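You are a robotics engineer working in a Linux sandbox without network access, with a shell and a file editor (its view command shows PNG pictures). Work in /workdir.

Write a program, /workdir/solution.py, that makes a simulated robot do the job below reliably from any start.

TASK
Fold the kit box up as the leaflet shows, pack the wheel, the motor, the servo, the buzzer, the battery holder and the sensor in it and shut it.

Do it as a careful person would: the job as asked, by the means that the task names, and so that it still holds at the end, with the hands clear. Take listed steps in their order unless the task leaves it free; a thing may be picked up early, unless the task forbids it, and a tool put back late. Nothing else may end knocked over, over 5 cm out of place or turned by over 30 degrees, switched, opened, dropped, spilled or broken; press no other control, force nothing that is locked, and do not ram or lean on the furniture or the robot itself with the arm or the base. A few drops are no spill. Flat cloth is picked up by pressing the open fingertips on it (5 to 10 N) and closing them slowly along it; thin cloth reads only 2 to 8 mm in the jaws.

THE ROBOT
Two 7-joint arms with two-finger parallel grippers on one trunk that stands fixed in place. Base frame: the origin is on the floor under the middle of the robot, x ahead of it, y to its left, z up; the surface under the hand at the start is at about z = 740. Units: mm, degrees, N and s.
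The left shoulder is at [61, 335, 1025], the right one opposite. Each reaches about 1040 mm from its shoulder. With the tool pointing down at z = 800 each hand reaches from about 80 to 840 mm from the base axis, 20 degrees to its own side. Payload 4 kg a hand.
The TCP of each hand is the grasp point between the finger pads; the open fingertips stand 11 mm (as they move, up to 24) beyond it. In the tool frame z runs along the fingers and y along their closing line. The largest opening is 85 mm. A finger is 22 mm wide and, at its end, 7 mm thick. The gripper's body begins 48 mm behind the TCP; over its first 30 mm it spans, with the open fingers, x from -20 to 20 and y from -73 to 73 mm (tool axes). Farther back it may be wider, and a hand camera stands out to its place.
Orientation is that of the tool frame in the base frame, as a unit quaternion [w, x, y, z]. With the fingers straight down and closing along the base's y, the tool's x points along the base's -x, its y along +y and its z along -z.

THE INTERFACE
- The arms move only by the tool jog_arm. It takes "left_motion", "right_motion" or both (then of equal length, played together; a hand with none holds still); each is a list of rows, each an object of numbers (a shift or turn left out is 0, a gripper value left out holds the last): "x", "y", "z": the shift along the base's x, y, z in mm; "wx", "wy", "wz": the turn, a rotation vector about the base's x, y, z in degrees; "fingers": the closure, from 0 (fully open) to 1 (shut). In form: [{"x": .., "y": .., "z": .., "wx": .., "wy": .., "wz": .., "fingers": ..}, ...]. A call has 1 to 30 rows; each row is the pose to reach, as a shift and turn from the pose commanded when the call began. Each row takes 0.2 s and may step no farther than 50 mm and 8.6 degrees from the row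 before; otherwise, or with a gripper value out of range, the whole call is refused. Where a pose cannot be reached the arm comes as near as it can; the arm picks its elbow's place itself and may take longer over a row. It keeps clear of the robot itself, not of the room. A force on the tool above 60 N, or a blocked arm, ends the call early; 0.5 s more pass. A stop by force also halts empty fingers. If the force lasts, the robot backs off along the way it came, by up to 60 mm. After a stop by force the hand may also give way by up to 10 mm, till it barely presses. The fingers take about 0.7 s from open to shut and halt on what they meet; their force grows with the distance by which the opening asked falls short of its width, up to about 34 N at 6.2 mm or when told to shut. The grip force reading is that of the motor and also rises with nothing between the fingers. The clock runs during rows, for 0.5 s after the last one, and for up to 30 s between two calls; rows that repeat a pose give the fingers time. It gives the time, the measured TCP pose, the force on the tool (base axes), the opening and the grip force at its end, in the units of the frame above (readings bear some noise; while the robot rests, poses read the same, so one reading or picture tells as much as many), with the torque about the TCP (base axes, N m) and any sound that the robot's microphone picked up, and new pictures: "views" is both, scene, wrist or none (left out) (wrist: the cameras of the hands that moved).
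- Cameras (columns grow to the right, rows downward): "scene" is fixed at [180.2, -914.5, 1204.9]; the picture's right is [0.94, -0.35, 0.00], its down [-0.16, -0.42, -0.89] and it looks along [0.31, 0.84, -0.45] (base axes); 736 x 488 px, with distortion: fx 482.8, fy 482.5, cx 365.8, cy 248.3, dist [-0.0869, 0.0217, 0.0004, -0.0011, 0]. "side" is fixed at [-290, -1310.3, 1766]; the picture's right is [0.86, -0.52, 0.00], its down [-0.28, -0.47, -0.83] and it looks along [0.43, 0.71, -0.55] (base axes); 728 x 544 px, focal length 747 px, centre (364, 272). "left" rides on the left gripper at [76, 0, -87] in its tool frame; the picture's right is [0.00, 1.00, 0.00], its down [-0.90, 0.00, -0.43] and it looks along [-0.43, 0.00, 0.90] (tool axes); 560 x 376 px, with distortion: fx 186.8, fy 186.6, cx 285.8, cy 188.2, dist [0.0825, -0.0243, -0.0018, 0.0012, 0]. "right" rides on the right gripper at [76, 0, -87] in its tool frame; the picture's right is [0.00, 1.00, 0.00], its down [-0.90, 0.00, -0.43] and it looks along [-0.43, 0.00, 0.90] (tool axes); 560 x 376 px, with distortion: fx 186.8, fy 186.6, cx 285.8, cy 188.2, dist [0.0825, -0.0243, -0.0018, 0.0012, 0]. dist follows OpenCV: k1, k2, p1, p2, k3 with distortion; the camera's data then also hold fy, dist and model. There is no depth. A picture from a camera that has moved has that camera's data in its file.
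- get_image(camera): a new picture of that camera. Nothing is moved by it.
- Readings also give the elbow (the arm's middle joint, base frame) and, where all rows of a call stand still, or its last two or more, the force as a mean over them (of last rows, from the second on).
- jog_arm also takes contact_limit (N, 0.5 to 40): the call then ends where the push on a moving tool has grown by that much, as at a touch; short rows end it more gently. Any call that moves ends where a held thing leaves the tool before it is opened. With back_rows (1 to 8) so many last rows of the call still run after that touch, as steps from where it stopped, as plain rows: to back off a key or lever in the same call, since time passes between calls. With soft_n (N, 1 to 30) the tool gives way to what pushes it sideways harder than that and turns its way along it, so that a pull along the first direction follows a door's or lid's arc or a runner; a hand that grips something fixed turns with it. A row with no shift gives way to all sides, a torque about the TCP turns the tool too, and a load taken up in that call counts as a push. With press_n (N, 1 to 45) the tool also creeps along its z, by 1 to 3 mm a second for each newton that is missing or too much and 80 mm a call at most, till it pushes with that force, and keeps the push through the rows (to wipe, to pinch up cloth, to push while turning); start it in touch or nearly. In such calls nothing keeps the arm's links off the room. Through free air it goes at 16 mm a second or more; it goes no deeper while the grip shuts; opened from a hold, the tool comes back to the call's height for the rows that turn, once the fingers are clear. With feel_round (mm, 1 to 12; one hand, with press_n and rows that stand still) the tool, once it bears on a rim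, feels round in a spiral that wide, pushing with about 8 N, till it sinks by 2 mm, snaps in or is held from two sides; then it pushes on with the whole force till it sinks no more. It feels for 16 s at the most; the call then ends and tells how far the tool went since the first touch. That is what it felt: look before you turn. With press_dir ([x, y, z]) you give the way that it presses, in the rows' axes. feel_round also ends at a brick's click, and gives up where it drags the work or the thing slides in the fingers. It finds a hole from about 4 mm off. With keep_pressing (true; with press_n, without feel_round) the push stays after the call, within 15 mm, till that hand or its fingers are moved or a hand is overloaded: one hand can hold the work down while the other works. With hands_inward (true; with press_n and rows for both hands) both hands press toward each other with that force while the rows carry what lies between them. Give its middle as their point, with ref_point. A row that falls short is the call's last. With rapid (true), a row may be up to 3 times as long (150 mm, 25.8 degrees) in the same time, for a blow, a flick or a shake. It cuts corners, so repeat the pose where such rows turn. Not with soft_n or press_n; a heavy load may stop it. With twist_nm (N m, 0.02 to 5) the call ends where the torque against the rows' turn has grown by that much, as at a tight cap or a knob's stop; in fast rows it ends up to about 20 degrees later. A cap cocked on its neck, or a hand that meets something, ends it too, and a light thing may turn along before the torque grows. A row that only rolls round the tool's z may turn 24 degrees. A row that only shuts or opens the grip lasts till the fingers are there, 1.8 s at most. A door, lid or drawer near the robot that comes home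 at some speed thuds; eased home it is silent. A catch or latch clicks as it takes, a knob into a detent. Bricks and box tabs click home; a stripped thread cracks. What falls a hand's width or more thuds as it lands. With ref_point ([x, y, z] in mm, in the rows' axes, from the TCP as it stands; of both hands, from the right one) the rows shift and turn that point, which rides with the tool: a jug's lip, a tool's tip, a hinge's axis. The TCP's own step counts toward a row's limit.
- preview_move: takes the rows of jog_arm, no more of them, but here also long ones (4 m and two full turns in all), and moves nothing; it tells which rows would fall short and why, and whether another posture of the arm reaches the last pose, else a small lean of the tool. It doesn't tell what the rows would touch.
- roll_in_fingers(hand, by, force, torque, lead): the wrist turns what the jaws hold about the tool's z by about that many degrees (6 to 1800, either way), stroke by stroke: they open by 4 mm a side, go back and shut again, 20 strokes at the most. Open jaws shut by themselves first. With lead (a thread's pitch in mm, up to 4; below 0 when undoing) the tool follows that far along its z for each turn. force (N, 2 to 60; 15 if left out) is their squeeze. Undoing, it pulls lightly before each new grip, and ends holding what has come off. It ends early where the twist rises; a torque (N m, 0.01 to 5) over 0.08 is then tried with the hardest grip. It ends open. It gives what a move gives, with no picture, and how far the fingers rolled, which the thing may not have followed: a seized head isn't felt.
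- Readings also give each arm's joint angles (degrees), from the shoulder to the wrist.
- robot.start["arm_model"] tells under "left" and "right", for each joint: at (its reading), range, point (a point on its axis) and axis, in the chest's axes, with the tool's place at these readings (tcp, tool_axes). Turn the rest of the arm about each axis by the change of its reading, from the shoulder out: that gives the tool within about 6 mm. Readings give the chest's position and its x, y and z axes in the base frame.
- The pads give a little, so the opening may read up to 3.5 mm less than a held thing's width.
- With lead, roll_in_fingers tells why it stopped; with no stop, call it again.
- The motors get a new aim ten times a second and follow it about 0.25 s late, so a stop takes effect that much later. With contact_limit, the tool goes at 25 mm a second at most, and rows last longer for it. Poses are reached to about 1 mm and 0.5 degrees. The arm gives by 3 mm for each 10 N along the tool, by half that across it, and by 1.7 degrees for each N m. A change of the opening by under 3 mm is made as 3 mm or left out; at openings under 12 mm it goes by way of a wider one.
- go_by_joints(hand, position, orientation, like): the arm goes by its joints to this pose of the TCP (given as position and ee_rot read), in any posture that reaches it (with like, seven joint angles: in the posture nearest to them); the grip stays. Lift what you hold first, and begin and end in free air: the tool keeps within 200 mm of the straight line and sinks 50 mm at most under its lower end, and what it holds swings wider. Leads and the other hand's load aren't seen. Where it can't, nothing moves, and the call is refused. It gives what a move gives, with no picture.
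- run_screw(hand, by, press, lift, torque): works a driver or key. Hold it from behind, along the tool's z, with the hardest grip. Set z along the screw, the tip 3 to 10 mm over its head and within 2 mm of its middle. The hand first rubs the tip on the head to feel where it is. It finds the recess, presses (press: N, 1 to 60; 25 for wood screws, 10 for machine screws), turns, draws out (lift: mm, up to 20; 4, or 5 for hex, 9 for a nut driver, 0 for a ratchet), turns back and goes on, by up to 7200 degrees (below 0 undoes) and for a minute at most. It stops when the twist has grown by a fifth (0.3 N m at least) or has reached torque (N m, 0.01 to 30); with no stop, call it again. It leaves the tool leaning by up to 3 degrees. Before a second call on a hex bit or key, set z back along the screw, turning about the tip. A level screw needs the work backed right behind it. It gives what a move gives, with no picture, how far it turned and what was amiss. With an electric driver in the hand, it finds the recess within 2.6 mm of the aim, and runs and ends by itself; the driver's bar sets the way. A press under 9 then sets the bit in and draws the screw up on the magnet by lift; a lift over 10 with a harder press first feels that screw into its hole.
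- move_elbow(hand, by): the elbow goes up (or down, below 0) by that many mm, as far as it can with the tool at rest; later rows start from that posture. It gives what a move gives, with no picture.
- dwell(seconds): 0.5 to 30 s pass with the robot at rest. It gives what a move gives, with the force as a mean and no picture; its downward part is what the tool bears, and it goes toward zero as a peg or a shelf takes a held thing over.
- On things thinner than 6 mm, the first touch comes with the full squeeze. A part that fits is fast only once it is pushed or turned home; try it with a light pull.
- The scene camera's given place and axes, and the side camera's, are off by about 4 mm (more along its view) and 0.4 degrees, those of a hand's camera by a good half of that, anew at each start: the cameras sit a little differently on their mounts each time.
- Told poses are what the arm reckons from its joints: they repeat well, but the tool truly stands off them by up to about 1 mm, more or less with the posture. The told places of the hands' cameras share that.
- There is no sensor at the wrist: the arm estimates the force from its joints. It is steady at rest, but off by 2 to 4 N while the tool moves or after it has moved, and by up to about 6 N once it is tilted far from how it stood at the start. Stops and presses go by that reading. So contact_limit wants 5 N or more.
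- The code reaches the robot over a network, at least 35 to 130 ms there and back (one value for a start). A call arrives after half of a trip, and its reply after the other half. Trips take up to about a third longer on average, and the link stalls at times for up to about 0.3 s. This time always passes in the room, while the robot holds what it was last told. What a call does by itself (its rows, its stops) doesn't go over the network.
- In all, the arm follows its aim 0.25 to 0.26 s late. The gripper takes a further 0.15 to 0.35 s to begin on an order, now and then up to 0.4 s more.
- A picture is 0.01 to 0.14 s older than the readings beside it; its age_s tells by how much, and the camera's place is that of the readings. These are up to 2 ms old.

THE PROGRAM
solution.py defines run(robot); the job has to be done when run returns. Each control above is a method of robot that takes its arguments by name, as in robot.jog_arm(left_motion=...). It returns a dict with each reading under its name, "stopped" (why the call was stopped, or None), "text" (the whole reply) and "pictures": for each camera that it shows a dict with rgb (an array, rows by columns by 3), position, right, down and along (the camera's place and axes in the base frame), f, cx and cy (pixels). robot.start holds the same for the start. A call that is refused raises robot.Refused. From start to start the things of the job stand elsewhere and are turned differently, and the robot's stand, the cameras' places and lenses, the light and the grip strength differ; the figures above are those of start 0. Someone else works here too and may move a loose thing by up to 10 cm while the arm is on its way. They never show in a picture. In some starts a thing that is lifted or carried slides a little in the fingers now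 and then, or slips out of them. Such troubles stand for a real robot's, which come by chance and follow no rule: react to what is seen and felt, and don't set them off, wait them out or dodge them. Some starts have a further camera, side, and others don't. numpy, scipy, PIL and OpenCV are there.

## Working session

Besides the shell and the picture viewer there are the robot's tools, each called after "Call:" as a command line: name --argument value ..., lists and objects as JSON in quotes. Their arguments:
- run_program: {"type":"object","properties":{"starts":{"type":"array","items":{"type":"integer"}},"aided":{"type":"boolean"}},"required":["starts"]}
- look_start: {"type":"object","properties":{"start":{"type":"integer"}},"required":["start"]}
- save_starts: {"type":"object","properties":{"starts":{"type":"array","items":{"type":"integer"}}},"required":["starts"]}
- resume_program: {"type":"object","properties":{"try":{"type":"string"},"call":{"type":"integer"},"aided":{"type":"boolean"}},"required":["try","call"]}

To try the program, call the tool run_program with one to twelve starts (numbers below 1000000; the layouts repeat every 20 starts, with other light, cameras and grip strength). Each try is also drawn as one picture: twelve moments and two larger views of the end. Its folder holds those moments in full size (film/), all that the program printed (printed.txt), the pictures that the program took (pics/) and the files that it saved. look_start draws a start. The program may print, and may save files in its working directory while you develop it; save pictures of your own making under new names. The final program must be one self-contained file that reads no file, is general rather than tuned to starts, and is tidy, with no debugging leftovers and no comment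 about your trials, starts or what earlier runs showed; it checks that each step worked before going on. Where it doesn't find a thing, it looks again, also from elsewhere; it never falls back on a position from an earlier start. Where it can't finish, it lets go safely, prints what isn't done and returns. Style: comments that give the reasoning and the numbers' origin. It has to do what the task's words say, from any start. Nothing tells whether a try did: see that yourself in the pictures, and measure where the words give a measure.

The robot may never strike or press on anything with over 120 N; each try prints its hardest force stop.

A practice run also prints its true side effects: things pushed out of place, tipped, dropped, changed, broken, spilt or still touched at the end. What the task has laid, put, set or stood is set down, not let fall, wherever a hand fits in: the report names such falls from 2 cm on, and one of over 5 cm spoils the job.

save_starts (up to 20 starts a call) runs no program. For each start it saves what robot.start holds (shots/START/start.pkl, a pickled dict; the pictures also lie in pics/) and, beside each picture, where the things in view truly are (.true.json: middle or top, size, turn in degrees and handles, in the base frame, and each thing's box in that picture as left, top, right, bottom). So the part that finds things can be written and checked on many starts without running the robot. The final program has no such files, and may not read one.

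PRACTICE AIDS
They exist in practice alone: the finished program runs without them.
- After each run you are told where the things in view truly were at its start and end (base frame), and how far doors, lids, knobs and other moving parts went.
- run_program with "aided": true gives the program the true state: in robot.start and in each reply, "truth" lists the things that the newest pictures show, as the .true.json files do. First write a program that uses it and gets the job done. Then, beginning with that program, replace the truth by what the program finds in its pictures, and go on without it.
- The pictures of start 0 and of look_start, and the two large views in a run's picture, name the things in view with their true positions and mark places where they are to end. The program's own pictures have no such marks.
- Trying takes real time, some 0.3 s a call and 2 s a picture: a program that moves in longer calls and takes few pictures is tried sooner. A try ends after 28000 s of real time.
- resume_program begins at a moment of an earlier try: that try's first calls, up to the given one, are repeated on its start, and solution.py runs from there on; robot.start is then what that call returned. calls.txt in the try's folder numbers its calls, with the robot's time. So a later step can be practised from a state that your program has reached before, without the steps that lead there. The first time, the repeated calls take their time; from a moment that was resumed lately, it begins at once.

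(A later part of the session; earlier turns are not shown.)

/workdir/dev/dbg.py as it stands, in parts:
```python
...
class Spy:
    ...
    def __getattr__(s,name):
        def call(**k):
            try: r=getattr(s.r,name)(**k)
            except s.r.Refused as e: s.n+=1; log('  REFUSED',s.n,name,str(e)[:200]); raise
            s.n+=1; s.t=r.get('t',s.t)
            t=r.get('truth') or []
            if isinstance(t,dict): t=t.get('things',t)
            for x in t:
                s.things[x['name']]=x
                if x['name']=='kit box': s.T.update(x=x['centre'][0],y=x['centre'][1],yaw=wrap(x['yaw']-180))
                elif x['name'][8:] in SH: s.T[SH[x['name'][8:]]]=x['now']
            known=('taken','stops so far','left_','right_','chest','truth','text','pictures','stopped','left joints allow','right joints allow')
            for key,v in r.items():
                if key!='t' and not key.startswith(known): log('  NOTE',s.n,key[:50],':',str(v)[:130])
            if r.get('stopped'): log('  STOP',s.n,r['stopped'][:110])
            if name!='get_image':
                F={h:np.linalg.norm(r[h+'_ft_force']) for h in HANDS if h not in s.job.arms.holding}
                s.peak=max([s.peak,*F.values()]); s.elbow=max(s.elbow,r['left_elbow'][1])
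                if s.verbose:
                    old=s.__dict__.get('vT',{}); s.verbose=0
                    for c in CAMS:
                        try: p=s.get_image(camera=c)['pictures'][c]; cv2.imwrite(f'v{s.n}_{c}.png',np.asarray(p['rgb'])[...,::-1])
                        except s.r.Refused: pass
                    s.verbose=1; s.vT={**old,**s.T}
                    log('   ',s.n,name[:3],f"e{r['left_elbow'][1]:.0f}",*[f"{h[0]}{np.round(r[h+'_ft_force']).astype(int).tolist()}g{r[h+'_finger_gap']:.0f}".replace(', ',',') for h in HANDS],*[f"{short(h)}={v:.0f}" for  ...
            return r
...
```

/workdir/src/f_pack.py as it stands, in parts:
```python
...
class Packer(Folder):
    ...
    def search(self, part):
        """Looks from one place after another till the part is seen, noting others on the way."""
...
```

```bash
cd /workdir && ./lg 170 | head -230
```

```text
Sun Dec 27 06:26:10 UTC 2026
=== runs/061_start0
# find call 0 t=0 real 0
# aim call 10 t=25 real 13
  look 13 449,-161,-7.5 d[-0.3, -0.8, 0.0] err[0.2, -1.4, 0.5] q0.91
  look 20 449,-161,-7.5 d[-0.1, 0.8, 0.0] err[0.0, -0.6, 0.5] q0.80
# room call 20 t=54 real 26
  look 33 435,-146,-3.5 d[15.5, -5.5, -3.5] err[1.0, -0.5, 0.5] q0.89
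# far call 33 t=75 real 38
  look 36 435,-145,-3.4 d[0.0, 0.5, 0.1] err[1.0, -0.0, 0.6] q0.77
  look 45 435,-146,-3.6 d[0.4, -1.4, -0.2] err[0.4, -0.4, 0.4] q0.89
  STOP 57 stopped in row 5 (right hand): the held thing left the tool; the commanded pose is now the measured one
  look 61 435,-147,-4.1 d[0.0, -0.0, -0.0] err[1.0, -0.7, -0.1] q0.82 side+=87/87 (ear+- -20) (ear++ -20)
# near call 61 t=131 real 75
  look 69 451,-148,-5.2 d[-8.8, -1.4, -1.2] err[0.2, -0.1, -0.2] q0.71 (ear+- -20) (ear++ -20)
  look 78 452,-150,-5.3 d[1.1, -1.5, -0.1] err[0.4, -0.6, -0.3] q0.91 (ear++ -20)
  STOP 90 stopped in row 5 (right hand): the held thing left the tool; the commanded pose is now the measured one
  look 94 454,-150,-4.9 d[0.0, 0.0, -0.0] err[1.2, -0.6, 0.1] q0.92 side-=85/85 (ear++ -20)
# ear+- call 94 t=195 real 125
  look 106 454,-149,-4.7 d[-0.0, -0.0, 0.0] err[1.0, -0.1, 0.3] q0.98 ear+-=86/86 (ear++ -20)
# ear-- call 106 t=224 real 151
  look 118 454,-150,-4.4 d[0.0, -0.0, -0.0] err[1.1, 0.1, -0.4] q0.97 ear--=85/86 (ear++ -20)
# ear++ call 118 t=263 real 187
  look 125 453,-148,-4.2 d[-1.3, 1.6, 0.2] err[0.9, -0.2, -0.2] q0.97 (ear++ -20)
  look 134 453,-147,-3.9 d[0.1, 0.9, 0.2] err[1.0, 0.6, 0.1] q0.64
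  look 146 453,-148,-4.1 d[-0.0, -0.0, -0.0] err[-0.1, 0.4, -0.1] q0.75 ear++=85/86
# ear-+ call 146 t=314 real 226
  look 158 452,-147,-4.3 d[-0.0, 0.0, -0.0] err[-0.7, 0.7, -0.3] q0.68 ear-+=88/86
# frontup call 158 t=354 real 258
  look 169 453,-148,-4.1 d[-0.0, -0.0, 0.0] err[-0.1, 0.2, -0.1] q0.67 front=50/49 (ear++ 90)
# crease call 169 t=382 real 282
  look 181 453,-148,-4.2 d[0.0, -0.0, -0.0] err[0.0, 0.1, -0.2] q0.85 front=32/31 top=53/54
# roll call 181 t=409 real 308
  NOTE 182 the left upper arm leant on something, up to 73 N : 
  NOTE 182 hardest press of base, trunk or arm so far : 63 N
  STOP 182 stopped in row 8 (left hand): the arm was blocked (upper arm on something outside); the commanded pose is now 
  PRINT Freeing the hands: stopped in row 8 (left hand): the arm was blocked (upper arm on something outside); the commanded pose is now the measured one
  gap 182 50.4
  NOTE 183 the left upper arm leant on something, up to 33 N : 
  NOTE 183 hardest press of base, trunk or arm so far : 63 N
  NOTE 184 the left upper arm leant on something, up to 50 N : 
  NOTE 184 hardest press of base, trunk or arm so far : 63 N
  STOP 184 stopped in row 3 (left hand): the arm was blocked (upper arm on something outside); the commanded pose is now 
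  NOTE 185 the left upper arm leant on something, up to 13 N : 
  NOTE 185 hardest press of base, trunk or arm so far : 63 N
  NOTE 186 hardest press of base, trunk or arm so far : 63 N
  gap 186 0.0
  NOTE 187 hardest press of base, trunk or arm so far : 63 N
  NOTE 188 hardest press of base, trunk or arm so far : 63 N
  NOTE 189 hardest press of base, trunk or arm so far : 63 N
  NOTE 190 hardest press of base, trunk or arm so far : 63 N
  NOTE 191 hardest press of base, trunk or arm so far : 63 N
  NOTE 192 hardest press of base, trunk or arm so far : 63 N
  look 193 453,-148,-4.2 d[0.1, -0.1, -0.0] err[-0.5, -0.7, -0.2] q0.88 front=33/31 top=52/54 inner=-0/1
  CHECK FAILED 193
  NOTE 194 hardest press of base, trunk or arm so far : 63 N
  NOTE 195 hardest press of base, trunk or arm so far : 63 N
  look 196 453,-148,-4.2 d[0.8, -0.1, 0.0] err[0.3, -0.8, -0.2] q0.96
  NOTE 197 hardest press of base, trunk or arm so far : 63 N
  NOTE 198 hardest press of base, trunk or arm so far : 63 N
  NOTE 199 hardest press of base, trunk or arm so far : 63 N
  NOTE 200 hardest press of base, trunk or arm so far : 63 N
  NOTE 201 hardest press of base, trunk or arm so far : 63 N
  NOTE 202 hardest press of base, trunk or arm so far : 63 N
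  NOTE 203 hardest press of base, trunk or arm so far : 63 N
  NOTE 204 hardest press of base, trunk or arm so far : 63 N
  look 205 453,-147,-4.1 d[-0.3, 0.9, 0.1] err[-0.0, 0.1, -0.1] q0.76
  NOTE 206 hardest press of base, trunk or arm so far : 63 N
  NOTE 207 hardest press of base, trunk or arm so far : 63 N
  NOTE 208 hardest press of base, trunk or arm so far : 63 N
  NOTE 209 hardest press of base, trunk or arm so far : 63 N
  NOTE 210 hardest press of base, trunk or arm so far : 63 N
  NOTE 211 hardest press of base, trunk or arm so far : 63 N
  NOTE 212 hardest press of base, trunk or arm so far : 63 N
  NOTE 213 hardest press of base, trunk or arm so far : 63 N
  NOTE 214 hardest press of base, trunk or arm so far : 63 N
  NOTE 215 hardest press of base, trunk or arm so far : 63 N
  NOTE 216 hardest press of base, trunk or arm so far : 63 N
  NOTE 217 hardest press of base, trunk or arm so far : 63 N
  NOTE 218 heard : click, click
  NOTE 218 hardest press of base, trunk or arm so far : 63 N
  NOTE 219 hardest press of base, trunk or arm so far : 63 N
  NOTE 220 hardest press of base, trunk or arm so far : 63 N
  NOTE 221 hardest press of base, trunk or arm so far : 63 N
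  NOTE 222 hardest press of base, trunk or arm so far : 63 N
  look 223 453,-147,-4.2 d[-0.0, 0.1, 0.0] err[-0.1, -0.4, -0.2] q0.75 front=81/90 top=93/90 inner=91/90 (ear-- 85) (ear+- 86)
  elbow 437.0
# back call 223 t=483 real 357
  NOTE 224 hardest press of base, trunk or arm so far : 63 N
  NOTE 225 hardest press of base, trunk or arm so far : 63 N
  NOTE 226 hardest press of base, trunk or arm so far : 63 N
  NOTE 227 hardest press of base, trunk or arm so far : 63 N
  NOTE 228 hardest press of base, trunk or arm so far : 63 N
  NOTE 229 hardest press of base, trunk or arm so far : 63 N
  look 230 451,-148,-4.1 d[-1.5, -0.5, 0.0] err[-0.6, 0.2, -0.1] q0.77 (front 90) (top 90) (ear-- 85) (ear+- 86)
  NOTE 231 hardest press of base, trunk or arm so far : 63 N
  NOTE 232 hardest press of base, trunk or arm so far : 63 N
  NOTE 233 hardest press of base, trunk or arm so far : 63 N
  NOTE 234 hardest press of base, trunk or arm so far : 63 N
  NOTE 235 hardest press of base, trunk or arm so far : 63 N
  NOTE 236 hardest press of base, trunk or arm so far : 63 N
  NOTE 237 hardest press of base, trunk or arm so far : 63 N
  NOTE 238 hardest press of base, trunk or arm so far : 63 N
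  look 239 452,-149,-4.1 d[0.4, -0.7, 0.0] err[-0.2, -0.6, -0.1] q0.94 (front 90) (top 90) (ear-- 85) (ear+- 86)
  NOTE 240 hardest press of base, trunk or arm so far : 63 N
  NOTE 241 hardest press of base, trunk or arm so far : 63 N
  NOTE 242 hardest press of base, trunk or arm so far : 63 N
  NOTE 243 hardest press of base, trunk or arm so far : 63 N
  NOTE 244 hardest press of base, trunk or arm so far : 63 N
  NOTE 245 hardest press of base, trunk or arm so far : 63 N
  NOTE 246 hardest press of base, trunk or arm so far : 63 N
  NOTE 247 hardest press of base, trunk or arm so far : 63 N
  NOTE 248 hardest press of base, trunk or arm so far : 63 N
  NOTE 249 hardest press of base, trunk or arm so far : 63 N
  NOTE 250 hardest press of base, trunk or arm so far : 63 N
  NOTE 251 hardest press of base, trunk or arm so far : 63 N
  NOTE 252 hardest press of base, trunk or arm so far : 63 N
  look 253 452,-149,-4.0 d[0.0, 0.0, -0.0] err[0.2, -1.6, 0.0] q0.83 back=44 lid=27/57 (front 90)
# shift call 253 t=543 real 402
  NOTE 254 hardest press of base, trunk or arm so far : 63 N
  NOTE 255 hardest press of base, trunk or arm so far : 63 N
  NOTE 256 hardest press of base, trunk or arm so far : 63 N
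  NOTE 257 hardest press of base, trunk or arm so far : 63 N
  NOTE 258 hardest press of base, trunk or arm so far : 63 N
  NOTE 259 hardest press of base, trunk or arm so far : 63 N
  NOTE 260 hardest press of base, trunk or arm so far : 63 N
  NOTE 261 hardest press of base, trunk or arm so far : 63 N
  NOTE 262 hardest press of base, trunk or arm so far : 63 N
  NOTE 263 hardest press of base, trunk or arm so far : 63 N
  NOTE 264 hardest press of base, trunk or arm so far : 63 N
  NOTE 265 hardest press of base, trunk or arm so far : 63 N
  NOTE 266 hardest press of base, trunk or arm so far : 63 N
  look 267 455,-195,0.1 d[-0.1, -0.3, 0.1] err[-0.1, -0.3, 0.1] q0.84 (front 90) (top 90)
# wing+ call 267 t=570 real 417
  NOTE 268 hardest press of base, trunk or arm so far : 63 N
  NOTE 269 hardest press of base, trunk or arm so far : 63 N
  look 270 455,-194,0.1 d[0.2, 1.0, 0.0] err[0.2, 0.6, 0.1] q0.86 (front 90) (top 90)
  NOTE 271 hardest press of base, trunk or arm so far : 63 N
  NOTE 272 hardest press of base, trunk or arm so far : 63 N
  NOTE 273 hardest press of base, trunk or arm so far : 63 N
  NOTE 274 hardest press of base, trunk or arm so far : 63 N
  NOTE 275 hardest press of base, trunk or arm so far : 63 N
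  NOTE 276 hardest press of base, trunk or arm so far : 63 N
  NOTE 277 hardest press of base, trunk or arm so far : 63 N
  NOTE 278 hardest press of base, trunk or arm so far : 63 N
  look 279 456,-197,0.1 d[0.9, -2.6, 0.0] err[0.1, -1.0, 0.1] q0.81 (front 90) (top 90)
  NOTE 280 hardest press of base, trunk or arm so far : 63 N
  NOTE 281 hardest press of base, trunk or arm so far : 63 N
  NOTE 282 hardest press of base, trunk or arm so far : 63 N
  NOTE 283 hardest press of base, trunk or arm so far : 63 N
  NOTE 284 hardest press of base, trunk or arm so far : 63 N
  NOTE 285 hardest press of base, trunk or arm so far : 63 N
  NOTE 286 hardest press of base, trunk or arm so far : 63 N
  NOTE 287 hardest press of base, trunk or arm so far : 63 N
  NOTE 288 hardest press of base, trunk or arm so far : 63 N
  NOTE 289 hardest press of base, trunk or arm so far : 63 N
  NOTE 290 hardest press of base, trunk or arm so far : 63 N
  look 291 456,-195,0.3 d[-0.1, 1.7, 0.2] err[-0.0, 0.7, 0.3] q0.60 wing+=69/70 (front 90) (top 90) (flap -9)
  NOTE 292 hardest press of base, trunk or arm so far : 63 N
  NOTE 293 hardest press of base, trunk or arm so far : 63 N
  NOTE 294 hardest press of base, trunk or arm so far : 63 N
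  NOTE 295 hardest press of base, trunk or arm so far : 63 N
  NOTE 296 hardest press of base, trunk or arm so far : 63 N
  NOTE 297 hardest press of base, trunk or arm so far : 63 N
  NOTE 298 hardest press of base, trunk or arm so far : 63 N
  NOTE 299 hardest press of base, trunk or arm so far : 63 N
  STOP 299 stopped in row 1 (right hand): the held thing left the tool; the commanded pose is now the measured one
  NOTE 300 hardest press of base, trunk or arm so far : 63 N
  NOTE 301 hardest press of base, trunk or arm so far : 63 N
  NOTE 302 hardest press of base, trunk or arm so far : 63 N
  NOTE 303 hardest press of base, trunk or arm so far : 63 N
  NOTE 304 hardest press of base, trunk or arm so far : 63 N
  look 305 456,-197,-0.5 d[0.1, 4.4, 0.1] err[-0.4, 0.8, 0.5] q0.59 wing+=86/153 (front 90) (top 90) (flap -9) (ear+- 86)
# wing- call 305 t=659 real 496
  NOTE 306 hardest press of base, trunk or arm so far : 63 N
  NOTE 307 hardest press of base, trunk or arm so far : 63 N
  NOTE 308 hardest press of base, trunk or arm so far : 63 N
  NOTE 309 hardest press of base, trunk or arm so far : 63 N
  NOTE 310 hardest press of base, trunk or arm so far : 63 N
  NOTE 311 hardest press of base, trunk or arm so far : 63 N
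  NOTE 312 hardest press of base, trunk or arm so far : 63 N
  NOTE 313 hardest press of base, trunk or arm so far : 63 N
  NOTE 314 hardest press of base, trunk or arm so far : 63 N
  NOTE 315 hardest press of base, trunk or arm so far : 63 N
  NOTE 316 hardest press of base, trunk or arm so far : 63 N
  look 317 456,-197,-0.6 d[-0.0, -0.1, -0.1] err[-0.4, 0.7, 0.4] q0.66 wing-=71/71 (front 90) (top 90) (flap -9) (ear+- 86)
  NOTE 318 hardest press of base, trunk or arm so far : 63 N
  NOTE 319 hardest press of base, trunk or arm so far : 63 N
  NOTE 320 hardest press of base, trunk or arm so far : 63 N
  NOTE 321 hardest press of base, trunk or arm so far : 63 N
  NOTE 322 hardest press of base, trunk or arm so far : 63 N
  NOTE 323 hardest press of base, trunk or arm so far : 63 N
  NOTE 324 hardest press of base, trunk or arm so far : 63 N
  NOTE 325 hardest press of base, trunk or arm so far : 63 N
  NOTE 326 hardest press of base, trunk or arm so far : 63 N
  NOTE 327 hardest press of base, trunk or arm so far : 63 N
  NOTE 328 hardest press of base, trunk or arm so far : 63 N
  NOTE 329 hardest press of base, trunk or arm so far : 63 N
  look 330 455,-198,-0.7 d[-0.0, -0.1, 0.0] err[-0.8, 1.2, 0.3] q0.55 wing-=92/158 (front 90) (top 90) (flap -8) (ear+- 86)
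# flap call 330 t=714 real 550
  NOTE 331 hardest press of base, trunk or arm so far : 63 N
  NOTE 332 hardest press of base, trunk or arm so far : 63 N
  NOTE 333 hardest press of base, trunk or arm so far : 63 N
  NOTE 334 hardest press of base, trunk or arm so far : 63 N
  NOTE 335 hardest press of base, trunk or arm so far : 63 N
  NOTE 336 hardest press of base, trunk or arm so far : 63 N
  NOTE 337 hardest press of base, trunk or arm so far : 63 N
  NOTE 338 hardest press of base, trunk or arm so far : 63 N
  NOTE 339 hardest press of base, trunk or arm so far : 63 N
  NOTE 340 hardest press of base, trunk or arm so far : 63 N
  NOTE 341 hardest press of base, trunk or arm so far : 63 N
  NOTE 342 hardest press of base, trunk or arm so far : 63 N
  NOTE 343 hardest press of base, trunk or arm so far : 63 N
  look 344 456,-206,-1.3 d[-0.1, -0.1, 0.0] err[-0.0, -7.2, -0.3] q0.64 flap=51/59 (front 90) (top 90) (lid 24) (ear+- 86)
# pack-bat call 344 t=743 real 583
  NOTE 345 hardest press of base, trunk or arm so far : 63 N
  NOTE 346 hardest press of base, trunk or arm so far : 63 N
  NOTE 347 hardest press of base, trunk or arm so far : 63 N
  NOTE 348 hardest press of base, trunk or arm so far : 63 N
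  NOTE 349 hardest press of base, trunk or arm so far : 63 N
  NOTE 350 hardest press of base, trunk or arm so far : 63 N
  NOTE 351 hardest press of base, trunk or arm so far : 63 N
  NOTE 352 hardest press of base, trunk or arm so far : 63 N
  see 353 bat r280 0.29 [480.0, 306.0] g9 err[-1.4, 0.6],1 z9 tilt0
  see 353 whe r280 0.16 [653.0, 232.0] g9 err[-0.1, -1.1],0 z9 tilt0
  see 353 ser r280 0.28 [536.0, 195.0] g9 err[-1.1, 0.6],3 z9 tilt0
  see 353 mot r280 0.28 [569.0, 267.0] g9 err[0.0, 0.8],0 z9 tilt0
  see 353 buz r280 0.14 [621.0, 154.0] g9 err[1.2, -0.7],-2 z9 tilt0
  see 353 sen r280 0.32 [447.0, 231.0] g9 err[-2.1, -0.5],1 z9 tilt0
  NOTE 354 hardest press of base, trunk or arm so far : 63 N
```

```bash
cd /workdir && python3 - <<'P'
s=open('dev/dbg.py').read()
s=s.replace("known=('taken',","known=('hardest press','taken',")
open('dev/dbg.py','w').write(s)
s=open('sm').read()
s=s.replace("        elif l.startswith('  see'):\n            m=re.search(r'r\\d+ ([\\d.]+) .*err\\[(.*?)\\]',l); show=not m or float(m.group(1))<.6 or","        elif 'hardest press' in l: show=False\n        elif l.startswith('  see'):\n            m=re.search(r'r\\d+ ([\\d.]+) .*err\\[(.*?)\\]',l); show=not m or float(m.group(1))<.08 or")
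s=s.replace("flap=(-12,64),lid=(20,34),back=(10,48),front=(20,55))","flap=(-12,64),lid=(20,34),back=(10,48),front=(20,91))")
s=s.replace("q<.6 or","q<.55 or").replace("step not in('room','far')) or step=='press'","step not in('room','far','near')) or step=='shut'")
open('sm','w').write(s)
P
./sm; grep -v hardest runs/061_start0/log.txt | sed -n '/# shut/,$p' | cut -c1-200
```

```text
=== 061_start0
[roll] NOTE 182 the left upper arm leant on something, up to 73 N :
[roll] STOP 182 stopped in row 8 (left hand): the arm was blocked (upper arm on something outside); the commanded pose is now
[roll] PRINT Freeing the hands: stopped in row 8 (left hand): the arm was blocked (upper arm on something outside); the commanded pose is now the measured one
[roll] gap 182 50.4
[roll] NOTE 183 the left upper arm leant on something, up to 33 N :
[roll] NOTE 184 the left upper arm leant on something, up to 50 N :
[roll] STOP 184 stopped in row 3 (left hand): the arm was blocked (upper arm on something outside); the commanded pose is now
[roll] NOTE 185 the left upper arm leant on something, up to 13 N :
[roll] CHECK FAILED 193
[roll] elbow 437.0
[back] look 253 452,-149,-4.0 d[0.0, 0.0, -0.0] err[0.2, -1.6, 0.0] q0.83 back=44 lid=27/57
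[wing+] look 305 456,-197,-0.5 d[0.1, 4.4, 0.1] err[-0.4, 0.8, 0.5] q0.59 wing+=86/153
[wing-] look 330 455,-198,-0.7 d[-0.0, -0.1, 0.0] err[-0.8, 1.2, 0.3] q0.55 wing-=92/158
[flap] look 344 456,-206,-1.3 d[-0.1, -0.1, 0.0] err[-0.0, -7.2, -0.3] q0.64 flap=51/59
[pack-bat] look 371 456,-198,-1.0 d[-0.3, 7.8, 0.3] err[-0.4, -0.5, 0.0] q0.96
[pack-buz] STOP 437 stopped in row 7 (left hand): the held thing left the tool; the commanded pose is now the measured one
[pack-buz] short 437 49.2 limit 6
[pack-buz] STOP 439 stopped in row 12 (left hand): the force on the tool changed by as much as was asked; the commanded pose now l
[pack-buz] short 439 7.5 limit 6
[shut] look 471 456,-197,-1.0 d[0.6, 0.8, -0.1] err[-0.1, 0.7, -0.0] q0.91
[shut] look 504 456,-197,-0.8 d[-0.1, 0.0, -0.0] err[-0.1, -0.5, 0.2] q0.62 back=84/83 lid=100/62 flap=87/28
[shut] CHECK FAILED 504
[shut] look 509 457,-196,-0.8 d[0.7, 1.0, -0.1] err[0.6, 0.5, 0.2] q0.56 (lid 62)
[shut] PRINT Freeing the hands: the holding fingers have slipped off
[shut] gap 520 85.2
[shut] look 529 455,-218,-0.7 d[-1.8, -21.1, 0.1] err[0.8, -0.6, 0.3] q0.70 back=93/49 lid=92/51 flap=87/37
[finished] # finished 529 1192.8 929
=== 061_start1
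[roll] elbow 426.2
[back] look 207 441,-140,-9.7 d[-1.4, -0.8, -0.1] err[-0.7, -1.0, 0.3] q0.93 (top 87)
[back] look 230 442,-138,-9.3 d[-0.0, 0.1, 0.0] err[-1.0, 0.2, 0.7] q0.98 back=45 lid=26/57
[wing+] look 281 456,-196,-0.3 d[0.0, 0.0, -0.0] err[-0.7, 1.1, 0.7] q0.87 wing+=93/160
[wing-] look 306 457,-196,0.0 d[0.0, 0.0, -0.0] err[-0.2, 2.4, 0.0] q0.82 wing-=92/159
[pack-mot] short 395 8.1 limit 6
[pack-buz] elbow 371.9
[pack-sen] STOP 428 stopped in row 11 (left hand): the held thing left the tool; the commanded pose is now the measured one
[pack-sen] gap 429 0.0
[pack-sen] see 433 sen r100 NONE -0.14 ([487.0, -48.0, 749.0], 0)
[pack-sen] see 436 sen r280 NONE -0.19 ([487.0, -48.0, 749.0], 0)
[shut] look 465 457,-198,-0.0 d[0.1, -0.3, 0.0] err[0.1, -1.0, -0.0] q0.98
[shut] look 498 458,-197,0.0 d[0.0, 0.4, -0.1] err[0.0, 0.3, 0.0] q0.85 back=87/86 lid=98/79 flap=87/90
[shut] peak 55
[finished] # finished 498 1140.0 890
# shut call 466 t=1086 real 840
  look 471 456,-197,-1.0 d[0.6, 0.8, -0.1] err[-0.1, 0.7, -0.0] q0.91 (front 90) (top 90) (flap 59) (ear-- 85) (ear+- 86)
  STOP 490 stopped in row 5 (right hand): the held thing left the tool; the commanded pose is now the measured one
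  look 504 456,-197,-0.8 d[-0.1, 0.0, -0.0] err[-0.1, -0.5, 0.2] q0.62 back=84/83 lid=100/62 flap=87/28 (front 90) (top 90)
  CHECK FAILED 504
  look 509 457,-196,-0.8 d[0.7, 1.0, -0.1] err[0.6, 0.5, 0.2] q0.56 (front 90) (top 90) (lid 62) (flap 28)
  PRINT Freeing the hands: the holding fingers have slipped off
  gap 515 0.0
  STOP 519 stopped in row 3 (left hand): the held thing left the tool; the commanded pose is now the measured one
  gap 520 85.2
  look 529 455,-218,-0.7 d[-1.8, -21.1, 0.1] err[0.8, -0.6, 0.3] q0.70 back=93/49 lid=92/51 flap=87/37 (front 90) (top 90)
# finished 529 1192.8 929
```

View /workdir/runs/061_start1/film.png

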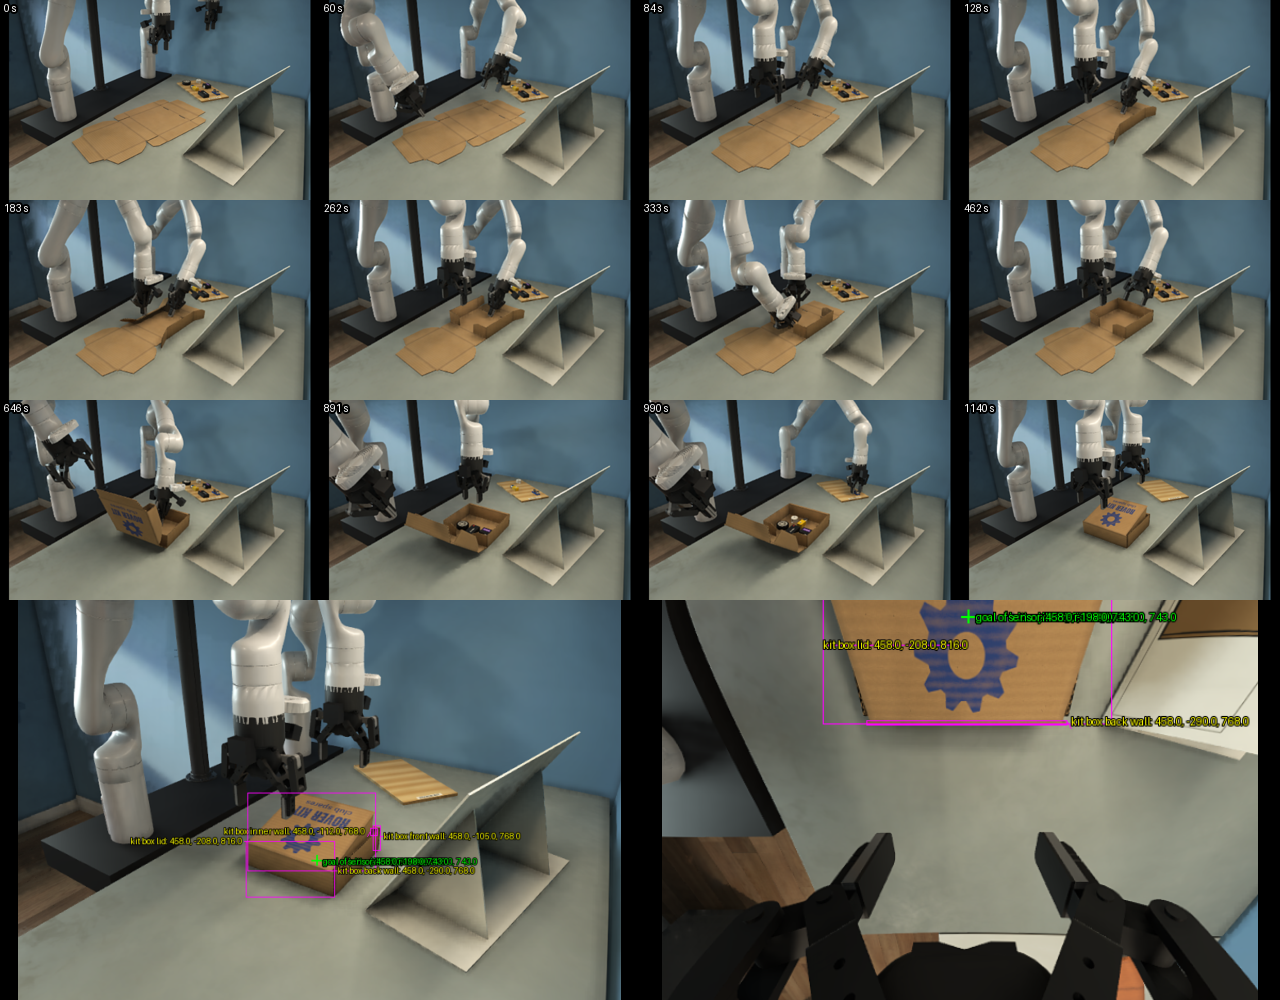

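```bash
cd /workdir && cat src/c_see.py; diff <(sed -n '/def shut_lid/,/def is_shut/p' src/f_fold.py) <(sed -n '/def shut_lid/,/def is_shut/p' src_057/f_fold.py); grep -n "def hold_front" -A12 src_057/f_fold.py; ./mkd '' shut 061_start1 shut
```

```text
# ---------------------------------------------------------------------------- seeing the box

class View:
    """One picture, with the two measures that the box's edges are found by."""

    def __init__(self, camera, picture):
        self.camera, self.picture = camera, picture
        self.rgb = cv2.GaussianBlur(np.asarray(picture["rgb"], np.float32), (0, 0), 0.6)
        total = self.rgb.sum(2)
        # Brown card is much redder than the grey table, in shade as in light.
        self.brown = (self.rgb[..., 0] - self.rgb[..., 2]) / (total + 20)
        self.light = np.log(total + 20)

    def mounted(self, mount):
        """The camera's place and axes, corrected by a turn and a shift in its own axes."""
        axes = np.array([self.picture[k] for k in ("right", "down", "along")], float).T
        return vec(*self.picture["position"]) + axes @ mount[3:], axes @ from_rotvec(mount[:3])

    def project(self, points, mount):
        """Pixels of base-frame points; those outside the lens model's range lie far off."""
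        eye, axes = self.mounted(mount)
        pic, p = self.picture, (points - eye) @ axes
        depth = np.maximum(p[..., 2], 1)
        x, y = p[..., 0] / depth, p[..., 1] / depth
        r2 = x * x + y * y
        k1, k2, p1, p2, k3 = pic.get("dist", np.zeros(5))
        scale = 1 + k1 * r2 + k2 * r2 ** 2 + k3 * r2 ** 3
        u = pic["f"] * (x * scale + 2 * p1 * x * y + p2 * (r2 + 2 * x * x)) + pic["cx"]
        v = pic.get("fy", pic["f"]) * (y * scale + p1 * (r2 + 2 * y * y) + 2 * p2 * x * y)
        return np.where((r2 < 3.3)[..., None], np.stack([u, v + pic["cy"]], -1), -1e4)

    def holds(self, pixels, border=3):
        rows, columns = self.light.shape
        return ((pixels > border) & (pixels < vec(columns, rows) - 1 - border)).all(-1)


def sample(image, pixels):
    pixels = pixels.astype(np.float32)
    return cv2.remap(image, pixels[..., 0], pixels[..., 1], cv2.INTER_LINEAR,
                     borderMode=cv2.BORDER_REPLICATE)


DARK = np.log(150)  # on the scale of View.light
OUTLINE, CREASE, OVERLAP = range(3)  # card against the room, a flat crease, card against card


class Edges:
    """Those edge samples of a box in a supposed state that one view ought to show."""

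    def __init__(self, box, view, mount, panels=None):
        frames, (eye, _) = box.frames(), view.mounted(mount)
        names = list(PANELS)
        keep = np.isin(EDGE_PANEL, [names.index(name) for name in panels or names])
        self.view, self.panel, self.local = view, EDGE_PANEL[keep], EDGE_POINT[keep]
        r = np.array([r for r, _ in frames.values()])[self.panel]
        along, out = (np.einsum("nij,nj->ni", r, d[keep]) for d in (EDGE_ALONG, EDGE_OUT))
        ray = self.place(frames) - eye
        aside = unit(np.cross(along, ray))
        aside *= np.sign((aside * out).sum(1))[:, None]
        flat = np.array([abs(box.values.get(name, 0)) < 12 for name in names])[self.panel]
        crease = EDGE_IS_HINGE[keep] & flat & ((ray * r[:, :, 2]).sum(1) < 0)
        # Of a cut edge's two arrises, the one farther out in the picture bounds the card.
        face = np.where(crease, 1, np.sign((aside * r[:, :, 2]).sum(1)))
        self.local = self.local + np.outer(face, HALF * EZ)
        points = self.place(frames)
        distance = np.linalg.norm(points - eye, axis=1)
        pixel = distance[:, None] / view.picture["f"]
        seen = first_hit(frames, eye, points - 0.5 * aside) > distance - 8
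        behind = np.minimum(*(first_hit(frames, eye, points + k * pixel * aside) for k in (1, 5)))
        self.kind = np.where(crease, CREASE, np.where(np.isinf(behind), OUTLINE, OVERLAP))
        self.pixels = view.project(points, mount)
        tangent = unit(view.project(points + along, mount) - self.pixels + 1e-9)
        normal = tangent[:, ::-1] * vec(1, -1)
        outward = view.project(points + aside, mount) - self.pixels
        self.normal = normal * np.sign((normal * outward).sum(1))[:, None]
        # The fingers are black, and so is card in their shade: next to black, nothing can be told.
        beside = self.pixels[:, None] + vec(-3, 3)[:, None] * self.normal[:, None]
        lit = sample(view.light, beside).min(1) > DARK
        self.select(seen & lit & view.holds(self.pixels) & (crease | (behind > distance + 12)))

    def select(self, keep):
        for key in ("panel", "local", "kind", "pixels", "normal"):
            setattr(self, key, getattr(self, key)[keep])

    def place(self, frames):
        r, t = (np.array(part)[self.panel] for part in zip(*frames.values()))
        return np.einsum("nij,nj->ni", r, self.local) + t

    def responses(self, reach):
        """How much the picture looks like each edge, at every half pixel within reach.

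        About 1 for a clear edge.
        """
        steps = np.arange(-2 * reach - 6, 2 * reach + 7) / 2
        line = self.pixels[:, None] + steps[:, None] * self.normal[:, None]
        tangent = (self.normal[:, ::-1] * vec(1, -1))[:, None]
        brown, light = (np.mean([sample(image, line + k * tangent) for k in (-2, -1, 0, 1, 2)], 0)
                        for image in (self.view.brown, self.view.light))

        def at(profile, k):
            return profile[:, 6 + k:profile.shape[1] - 6 + k]
        by_kind = [(at(brown, -2) - at(brown, 2)) / 0.07,
                   (np.minimum(at(light, -6), at(light, 6))
                    - (at(light, -1) + at(light, 0) + at(light, 1)) / 3) / 0.04,
                   abs(at(light, -2) - at(light, 2)) / 0.10]
        card = at(brown, -6) > 0.10
        unhidden = np.minimum(at(light, -6), at(light, 6)) > DARK
        return np.choose(self.kind[:, None], by_kind) * (card & unhidden)

    def match(self, reach):
        """Keeps the samples whose edge is found, and moves their pixels onto it."""
        if not len(self.kind):
            return
        response = self.responses(reach)
        steps = np.arange(-2 * reach, 2 * reach + 1) / 2
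        best = (response * (1 - 0.4 * (steps / reach) ** 2)).argmax(1).clip(1, len(steps) - 2)
        a, b, c = (response[np.arange(len(best)), best + k] for k in (-1, 0, 1))
        peak = steps[best] + ((a - c) / np.minimum(a - 2 * b + c, -1e-6) / 4).clip(-0.5, 0.5)
        self.pixels = self.pixels + peak[:, None] * self.normal
        self.select((b > 0.5) & (np.minimum(a, c) > 0) & (b > 0.9 * np.maximum(a, c)))


def fit_box(box, views, mounts, free, reaches=(8, 5, 3, 2, 2), calibrate=()):
    """Fits the box's edges to the views by reweighted least squares.

    `free` gives each value that may change with how far it may be off; the mounts of the cameras
    in `calibrate` are fitted too.  Returns the box, the mounts and the share of outline found.
    """
    keys = list(free)
    # By the task's figures a hand camera sits off by about 0.25 degrees and 2.5 mm.
    spread = np.concatenate([list(free.values())] + [[0.3] * 3 + [3.0] * 3] * len(calibrate))
    prior = np.concatenate([[box[key] for key in keys]] + [np.zeros(6)] * len(calibrate))
    x = np.concatenate([prior[:len(keys)]] + [mounts[camera] for camera in calibrate])

    def unpack(x):
        fitted = dict(zip(calibrate, x[len(keys):].reshape(-1, 6)))
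        return box.changed(dict(zip(keys, x))), {**mounts, **fitted}

    def misses(x, edges):
        state, mount = unpack(x)
        frames = state.frames()
        return np.concatenate([((e.view.project(e.place(frames), mount[e.view.camera]) - e.pixels)
                                * e.normal).sum(1) for e in edges])

    for reach in reaches:
        state, mount = unpack(x)
        edges = [Edges(state, view, mount[view.camera]) for view in views]
        expected = sum((e.kind != OVERLAP).sum() for e in edges)
        for e in edges:
            e.match(reach)
        kinds = np.concatenate([e.kind for e in edges])
        miss = misses(x, edges)
        slope = np.array([(misses(x + d, edges) - miss) * 100 for d in np.eye(len(x)) / 100]).T
        step = np.zeros(len(x))
        for scale in np.geomspace(reach, max(0.7, reach / 4), 6):
            # Neighbouring samples err alike, so each counts as good to 1 px (2 px on card).
            weight = np.where(kinds == OVERLAP, 0.25, 1) / (1 + ((miss + slope @ step) / scale) ** 2) ** 2
            step = -np.linalg.solve(slope.T * weight @ slope + np.diag(spread ** -2.0),
                                    slope.T @ (weight * miss) + (x - prior) / spread ** 2)
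        x = x + step
    found = ((abs(miss + slope @ step) < 1.2) & (kinds != OVERLAP)).sum()
    return (*unpack(x), found / max(expected, 1))


def family(name):
    """A panel and all that hangs on it."""
    return [name] + [kin for child in HINGES if PANELS[child][0] == name for kin in family(child)]


def likeness(box, views, mounts, panels=None, reach=1):
    """Edges that show count for a supposed state of the box, and missing ones against it."""
    total = 0.0
    for view in views:
        edges = Edges(box, view, mounts[view.camera], panels)
        if len(edges.kind):
            response = edges.responses(reach)
            told = (response != 0).any(1) | (edges.kind != OVERLAP)
            total += (response.max(1).clip(0, 1) - 0.5)[told].sum()
    return total


def search_near(box, views, mounts, span):
    """The likeliest place of a box that has shifted by up to `span` and turned a little."""
    shifts = np.arange(-span, span + 1, 10)
    places = [box.changed({"x": box["x"] + x, "y": box["y"] + y, "yaw": box["yaw"] + yaw})
              for x in shifts for y in shifts for yaw in (-6, -3, 0, 3, 6)]
    return max(places, key=lambda place: likeness(place, views, mounts, reach=5))


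# A map of the table: the base-frame x and y of cells 4 mm wide.
CELL = 4.0
MAP_X, MAP_Y = np.meshgrid(np.arange(0, 1000, CELL), np.arange(-800, 600, CELL))


def brown_map(views, mounts):
    """For each cell, from -1 (bare table) to 1 (card or wood); 0 where it isn't seen."""
    cells = np.stack([MAP_X, MAP_Y, np.full(MAP_X.shape, TABLE + 2 * HALF)], -1)
    votes = np.zeros(MAP_X.shape, np.float32)
    for view in views:
        pixels = view.project(cells, mounts[view.camera])
        brown = sample(view.brown, pixels)
        seen = view.holds(pixels) & (sample(view.light, pixels) > np.log(120))
        # The table and the card are the two commonest colours: part them half way.
        middle = np.mean(np.percentile(brown[seen], [25, 92]))
        votes += np.tanh((brown - middle) / 0.03) * seen
    return votes.clip(-1, 1)


def blank_shape(yaw, middle, size):
    """The flat blank drawn in cells, with the middle of its floor at `middle`."""
    shape = np.zeros(size, np.uint8)
    for *_, outline in PANELS.values():
        corners = turned(np.array(outline), yaw) / CELL + middle
        cv2.fillPoly(shape, [np.round(corners).astype(np.int32)], 1)
    return shape


def find_blank(views, mounts):
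    """Roughly finds the flat blank: a brown patch of its shape, with a margin that isn't brown."""
    votes, square = brown_map(views, mounts), np.ones((11, 11), np.uint8)
    best = (-np.inf, None)
    for yaw in np.arange(-45, 46, 2.0):
        shape = blank_shape(yaw, 110, (221, 221))
        rim = 2.0 * shape - 0.7 * cv2.erode(shape, square) - cv2.dilate(shape, square)
        score = cv2.filter2D(votes, -1, rim, borderType=cv2.BORDER_CONSTANT)
        if score.max() > best[0]:
            cell = np.unravel_index(score.argmax(), score.shape)
            best = (score.max(), Box(MAP_X[cell], MAP_Y[cell], yaw))
    return best[1]


def board_edge(box, views, mounts, x):
    """The y at which the parts' board begins, in the lane of the front fingers at this x."""
    middle = vec(box["x"] - MAP_X[0, 0], box["y"] - MAP_Y[0, 0]) / CELL
    blank = cv2.dilate(blank_shape(box["yaw"], middle, MAP_X.shape), np.ones((5, 5), np.uint8))
    wood = ndimage.binary_opening((brown_map(views, mounts) > 0.3) & (blank == 0), np.ones((2, 2)))
    lane = wood & (abs(MAP_X - x) < 90) & (MAP_Y > box["y"] + 100)
    return MAP_Y[lane].min() if lane.any() else np.inf


20,21d19
<         self.travel("right", self.behind_lid(240))
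<         self.hold_front(48, 25)
38a37
>         self.expect({"back": 90, "lid": 88, "flap": 90})
51d49
<     def is_shut(self):
140:    def hold_front(self, tilt, force):
141-        """Pins the locked front wall with the open left fingers, leaning away from the lid."""
142-        pose = tips(vec(0, 88.5, 56), down(90, -tilt), OPEN, x=PAD)
143-        self.move("left", pose.raised(60), pose.raised(8))
144-        self.arms.hold("left", force)
145-
146-    def shift_box(self, x, y):
147-        """Takes the box by its locked front wall and slides it there, square to the robot."""
148-        grip = tips(vec(0, 88.3, 25), down(0))
149-        self.travel("left", grip.opened(50).raised(70))
150-        self.move("left", grip.opened(50))
151-        self.move("left", grip)
152-        self.expect({"x": x, "y": y, "yaw": 0})resume at call 460
```

Call:
resume_program --try "061_start1" --call 460 --aided true

```text
start 1: the program ran to its end; ended at 1138 s after 105 calls; force stops 0; side effects: none; picture: runs/062_start1/film.png
truly, at the start (base frame, mm): kit box middle [423.0, -122.0, 741.0], turned 162.0 degrees; wheel middle [346.0, 313.0, 758.0], turned 53.0 degrees; kit box inside top [422.0, -124.0, 743.0], turned 162.0 degrees; motor middle [420.0, 260.0, 760.0], turned 145.0 degrees; servo middle [468.0, 323.0, 759.0], turned 140.0 degrees; buzzer middle [396.0, 381.0, 758.0], turned 138.0 degrees; battery holder middle [498.0, 202.0, 758.0], turned 141.0 degrees; sensor middle [545.0, 266.0, 758.0], turned 146.0 degrees; kit box right front ear middle [341.0, 27.0, 741.0], turned to -0.0 degrees (shut 90.0, open 0.0); kit box right side middle [305.0, -85.0, 741.0], turned to 0.0 degrees (shut 90.0, open 0.0); kit box front wall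 middle [459.0, -9.0, 741.0], turned to -0.0 degrees (shut 90.0, open 0.0); kit box wall top middle [468.0, 19.0, 741.0], turned to -0.0 degrees (shut 90.0, open 0.0); kit box inner wall middle [476.0, 47.0, 741.0], turned to -0.0 degrees (shut 90.0, open 0.0); kit box right back ear middle [270.0, -197.0, 741.0], turned to 0.0 degrees (shut 90.0, open 0.0); kit box back wall middle [387.0, -235.0, 741.0], turned to -0.0 degrees (shut 90.0, open 0.0); kit box left front ear middle [576.0, -47.0, 741.0], turned to -0.0 degrees (shut 90.0, open 0.0)
truly, at the end (base frame, mm): kit box inside top [458.0, -199.0, 743.0], turned -180.0 degrees; kit box wall top middle [458.0, -108.0, 794.0], turned to 90.9 degrees (shut 90.0, open 0.0); kit box lid flap middle [458.0, -117.0, 771.0], turned to 87.0 degrees (shut 90.0, open 0.0); kit box front wall middle [458.0, -105.0, 768.0], turned to 89.5 degrees (shut 90.0, open 0.0); kit box inner wall middle [458.0, -112.0, 768.0], turned to 88.3 degrees (shut 90.0, open 0.0); kit box back wall middle [458.0, -290.0, 768.0], turned to 87.6 degrees (shut 90.0, open 0.0); kit box lid middle [458.0, -204.0, 794.0], turned to 92.7 degrees (shut 90.0, open 0.0); kit box left back ear middle [526.0, -285.0, 768.0], turned to 89.5 degrees (shut 90.0, open 0.0); kit box right lid wing middle [367.0, -201.0, 773.0], turned to 91.6 degrees (shut 90.0, open 0.0); kit box left lid wing middle [549.0, -201.0, 773.0], turned to 92.7 degrees (shut 90.0, open 0.0); kit box right side middle [361.0, -197.0, 768.0], turned to 89.3 degrees (shut 90.0, open 0.0); kit box left side middle [555.0, -197.0, 768.0], turned to 89.8 degrees (shut 90.0, open 0.0); box leaflet middle [764.0, -117.0, 873.0], turned -105.0 degrees; goods board middle [451.0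, 287.0, 744.0], turned 53.0 degrees
truly, parts that move: kit box right front ear turns from 90 (shut) to 0 (open) degrees: -0 at the start, -27.9 to 147.6 on the way, 89.6 at the end; kit box right side turns from 90 (shut) to 0 (open) degrees: 0 at the start, 0 to 146.8 on the way, 89.3 at the end; kit box front wall turns from 90 (shut) to 0 (open) degrees: -0 at the start, -0 to 90.6 on the way, 89.5 at the end; kit box wall top turns from 90 (shut) to 0 (open) degrees: -0 at the start, -0 to 98.6 on the way, 90.9 at the end; kit box inner wall turns from 90 (shut) to 0 (open) degrees: -0 at the start, -0.3 to 109.7 on the way, 88.3 at the end; kit box right back ear turns from 90 (shut) to 0 (open) degrees: 0 at the start, -27.9 to 147.9 on the way, 89.5 at the end; kit box back wall turns from 90 (shut) to 0 (open) degrees: -0 at the start, -0.6 to 90.5 on the way, 87.6 at the end; kit box left front ear turns from 90 (shut) to 0 (open) degrees: -0 at the start, -50.3 to 147.9 on the way, 89.6 at the end
```

```bash
cd /workdir && ./lg 170; cat dev/vs.py; ls runs/062*
```

```text
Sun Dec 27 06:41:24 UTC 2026
=== runs/062_start1
# shut call 460 t=0 real 0
    463 go_ e25 l[0,0,1]g85 r[0,0,1]g0 x=457 y=-197 yaw=0 flap=59 ear+-=86 ear--=85 top=90 side+=90 side-=89 back=16 inner=89
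    466 jog e25 l[0,0,1]g85 r[1,0,-1]g0
    469 go_ e109 l[1,-2,2]g85 r[1,0,0]g0 front=90 ear-+=90 ear++=90
    472 jog e109 l[0,-1,2]g85 r[1,0,0]g0
  look 473 457,-198,-0.0 d[-0.2, -0.4, 0.0] err[-0.2, -1.1, -0.0] q0.87 (top 90) (ear-- 85) (ear+- 86)
    476 go_ e219 l[-2,0,1]g85 r[0,0,-2]g0
    479 jog e220 l[-2,0,1]g85 r[0,0,-2]g0
    482 jog e204 l[-2,0,1]g85 r[1,0,-1]g0
    485 jog e203 l[-6,6,24]g86 r[0,0,-1]g0 ear-+=91
    488 jog e204 l[-2,2,24]g86 r[0,0,-1]g0
    491 jog e205 l[0,1,25]g86 r[0,0,-1]g0 ear-+=90
    494 jog e205 l[0,0,24]g86 r[0,0,0]g0 lid=26
    497 jog e205 l[-1,1,26]g86 r[1,0,2]g0 back=56 lid=43 wing-=92
    500 jog e205 l[-1,1,25]g86 r[1,-2,0]g0 back=68
    503 jog e205 l[-1,1,25]g86 r[0,-2,1]g0 ear--=89 back=79 lid=46
    506 jog e205 l[-1,1,25]g86 r[0,0,2]g0 back=86
    509 jog e205 l[-1,1,25]g86 r[0,1,2]g40 back=90
    512 jog e205 l[-1,1,25]g86 r[1,-1,1]g80 lid=60
    515 jog e205 l[-1,1,26]g86 r[1,0,2]g68 lid=65
    518 jog e205 l[-1,0,-1]g85 r[0,-2,3]g68 flap=57
    521 jog e238 l[-1,0,0]g85 r[0,-1,2]g68 ear+-=90
    524 jog e237 l[-1,0,0]g85 r[1,0,2]g68 y=-195 lid=69
    527 jog e208 l[-2,4,1]g85 r[-1,-1,3]g68 y=-197 flap=97 back=86 lid=74
    530 jog e208 l[-2,2,2]g85 r[0,-2,6]g67 flap=92 lid=80
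    533 jog e208 l[-1,-1,1]g85 r[1,-1,5]g66 lid=86
    536 jog e232 l[-2,0,0]g85 r[1,-1,4]g66
    539 jog e231 l[-2,0,1]g85 r[0,0,3]g71 flap=90 lid=89
    542 jog e92 l[-1,0,1]g85 r[0,0,2]g71
    545 jog e90 l[0,-1,3]g85 r[0,1,0]g71 flap=87 lid=93
    548 jog e109 l[-1,0,1]g85 r[0,1,0]g71 wing+=93
    551 jog e109 l[-1,-1,2]g85 r[1,0,-2]g71
    554 go_ e128 l[-1,0,1]g85 r[0,1,-2]g71
    557 jog e127 l[-1,1,1]g85 r[0,1,-2]g71
    561 go_ e127 l[-1,0,2]g85 r[1,1,0]g71
    564 jog e127 l[-1,0,2]g85 r[0,1,-1]g85
  look 565 458,-197,0.1 d[0.1, 0.0, -0.0] err[-0.4, -0.4, 0.1] q0.95 back=89/88 lid=97/93 flap=87/87 (top 91) (inner 88)
# finished 565 1138.2 104
# vs.py run cam x0 y0 x1 y1 scale cols [nmin nmax]
import sys,glob,cv2,numpy as np
run=glob.glob(f'/workdir/runs/{sys.argv[1]}*')[0]; cam=sys.argv[2]; x0,y0,x1,y1=map(int,sys.argv[3:7]); sc=float(sys.argv[7]); cols=int(sys.argv[8])
lo,hi=(map(int,sys.argv[9:11]) if len(sys.argv)>9 else (0,9999))
fs=sorted(glob.glob(f'{run}/v*_{cam}.png'),key=lambda f:int(f.split('/v')[-1].split('_')[0])); ims=[]
for f in fs:
    n=int(f.split('/v')[-1].split('_')[0])
    if lo<=n<=hi:
        i=cv2.resize(cv2.imread(f)[y0:y1,x0:x1],None,fx=sc,fy=sc,interpolation=cv2.INTER_CUBIC); cv2.putText(i,str(n),(3,14),0,.5,(0,255,255),1); ims.append(i)
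ims+=[ims[0]*0]*(-len(ims)%cols); cv2.imwrite('/workdir/v/m.png',np.vstack([np.hstack(ims[k:k+cols]) for k in range(0,len(ims),cols)]))
calls.txt
film
film.png
log.txt
looks.pkl
pics
printed.txt
solution.py
states.pkl
v462_scene.png
v463_side.png
v465_scene.png
v466_side.png
v468_scene.png
v469_side.png
v471_scene.png
v472_side.png
v475_scene.png
v476_side.png
v478_scene.png
v479_side.png
v481_scene.png
v482_side.png
v484_scene.png
v485_side.png
v487_scene.png
v488_side.png
v490_scene.png
v491_side.png
v493_scene.png
v494_side.png
v496_scene.png
v497_side.png
v499_scene.png
v500_side.png
v502_scene.png
v503_side.png
v505_scene.png
v506_side.png
v508_scene.png
v509_side.png
v511_scene.png
v512_side.png
v514_scene.png
v515_side.png
v517_scene.png
v518_side.png
v520_scene.png
v521_side.png
v523_scene.png
v524_side.png
v526_scene.png
v527_side.png
v529_scene.png
v530_side.png
v532_scene.png
v533_side.png
v535_scene.png
v536_side.png
v538_scene.png
v539_side.png
v541_scene.png
v542_side.png
v544_scene.png
v545_side.png
v547_scene.png
v548_side.png
v550_scene.png
v551_side.png
v553_scene.png
v554_side.png
v556_scene.png
v557_side.png
v560_scene.png
v561_side.png
v563_scene.png
v564_side.png
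```

```bash
cd /workdir && ./mkd '' shut 061_start0 shut
```

```text
resume at call 466
```

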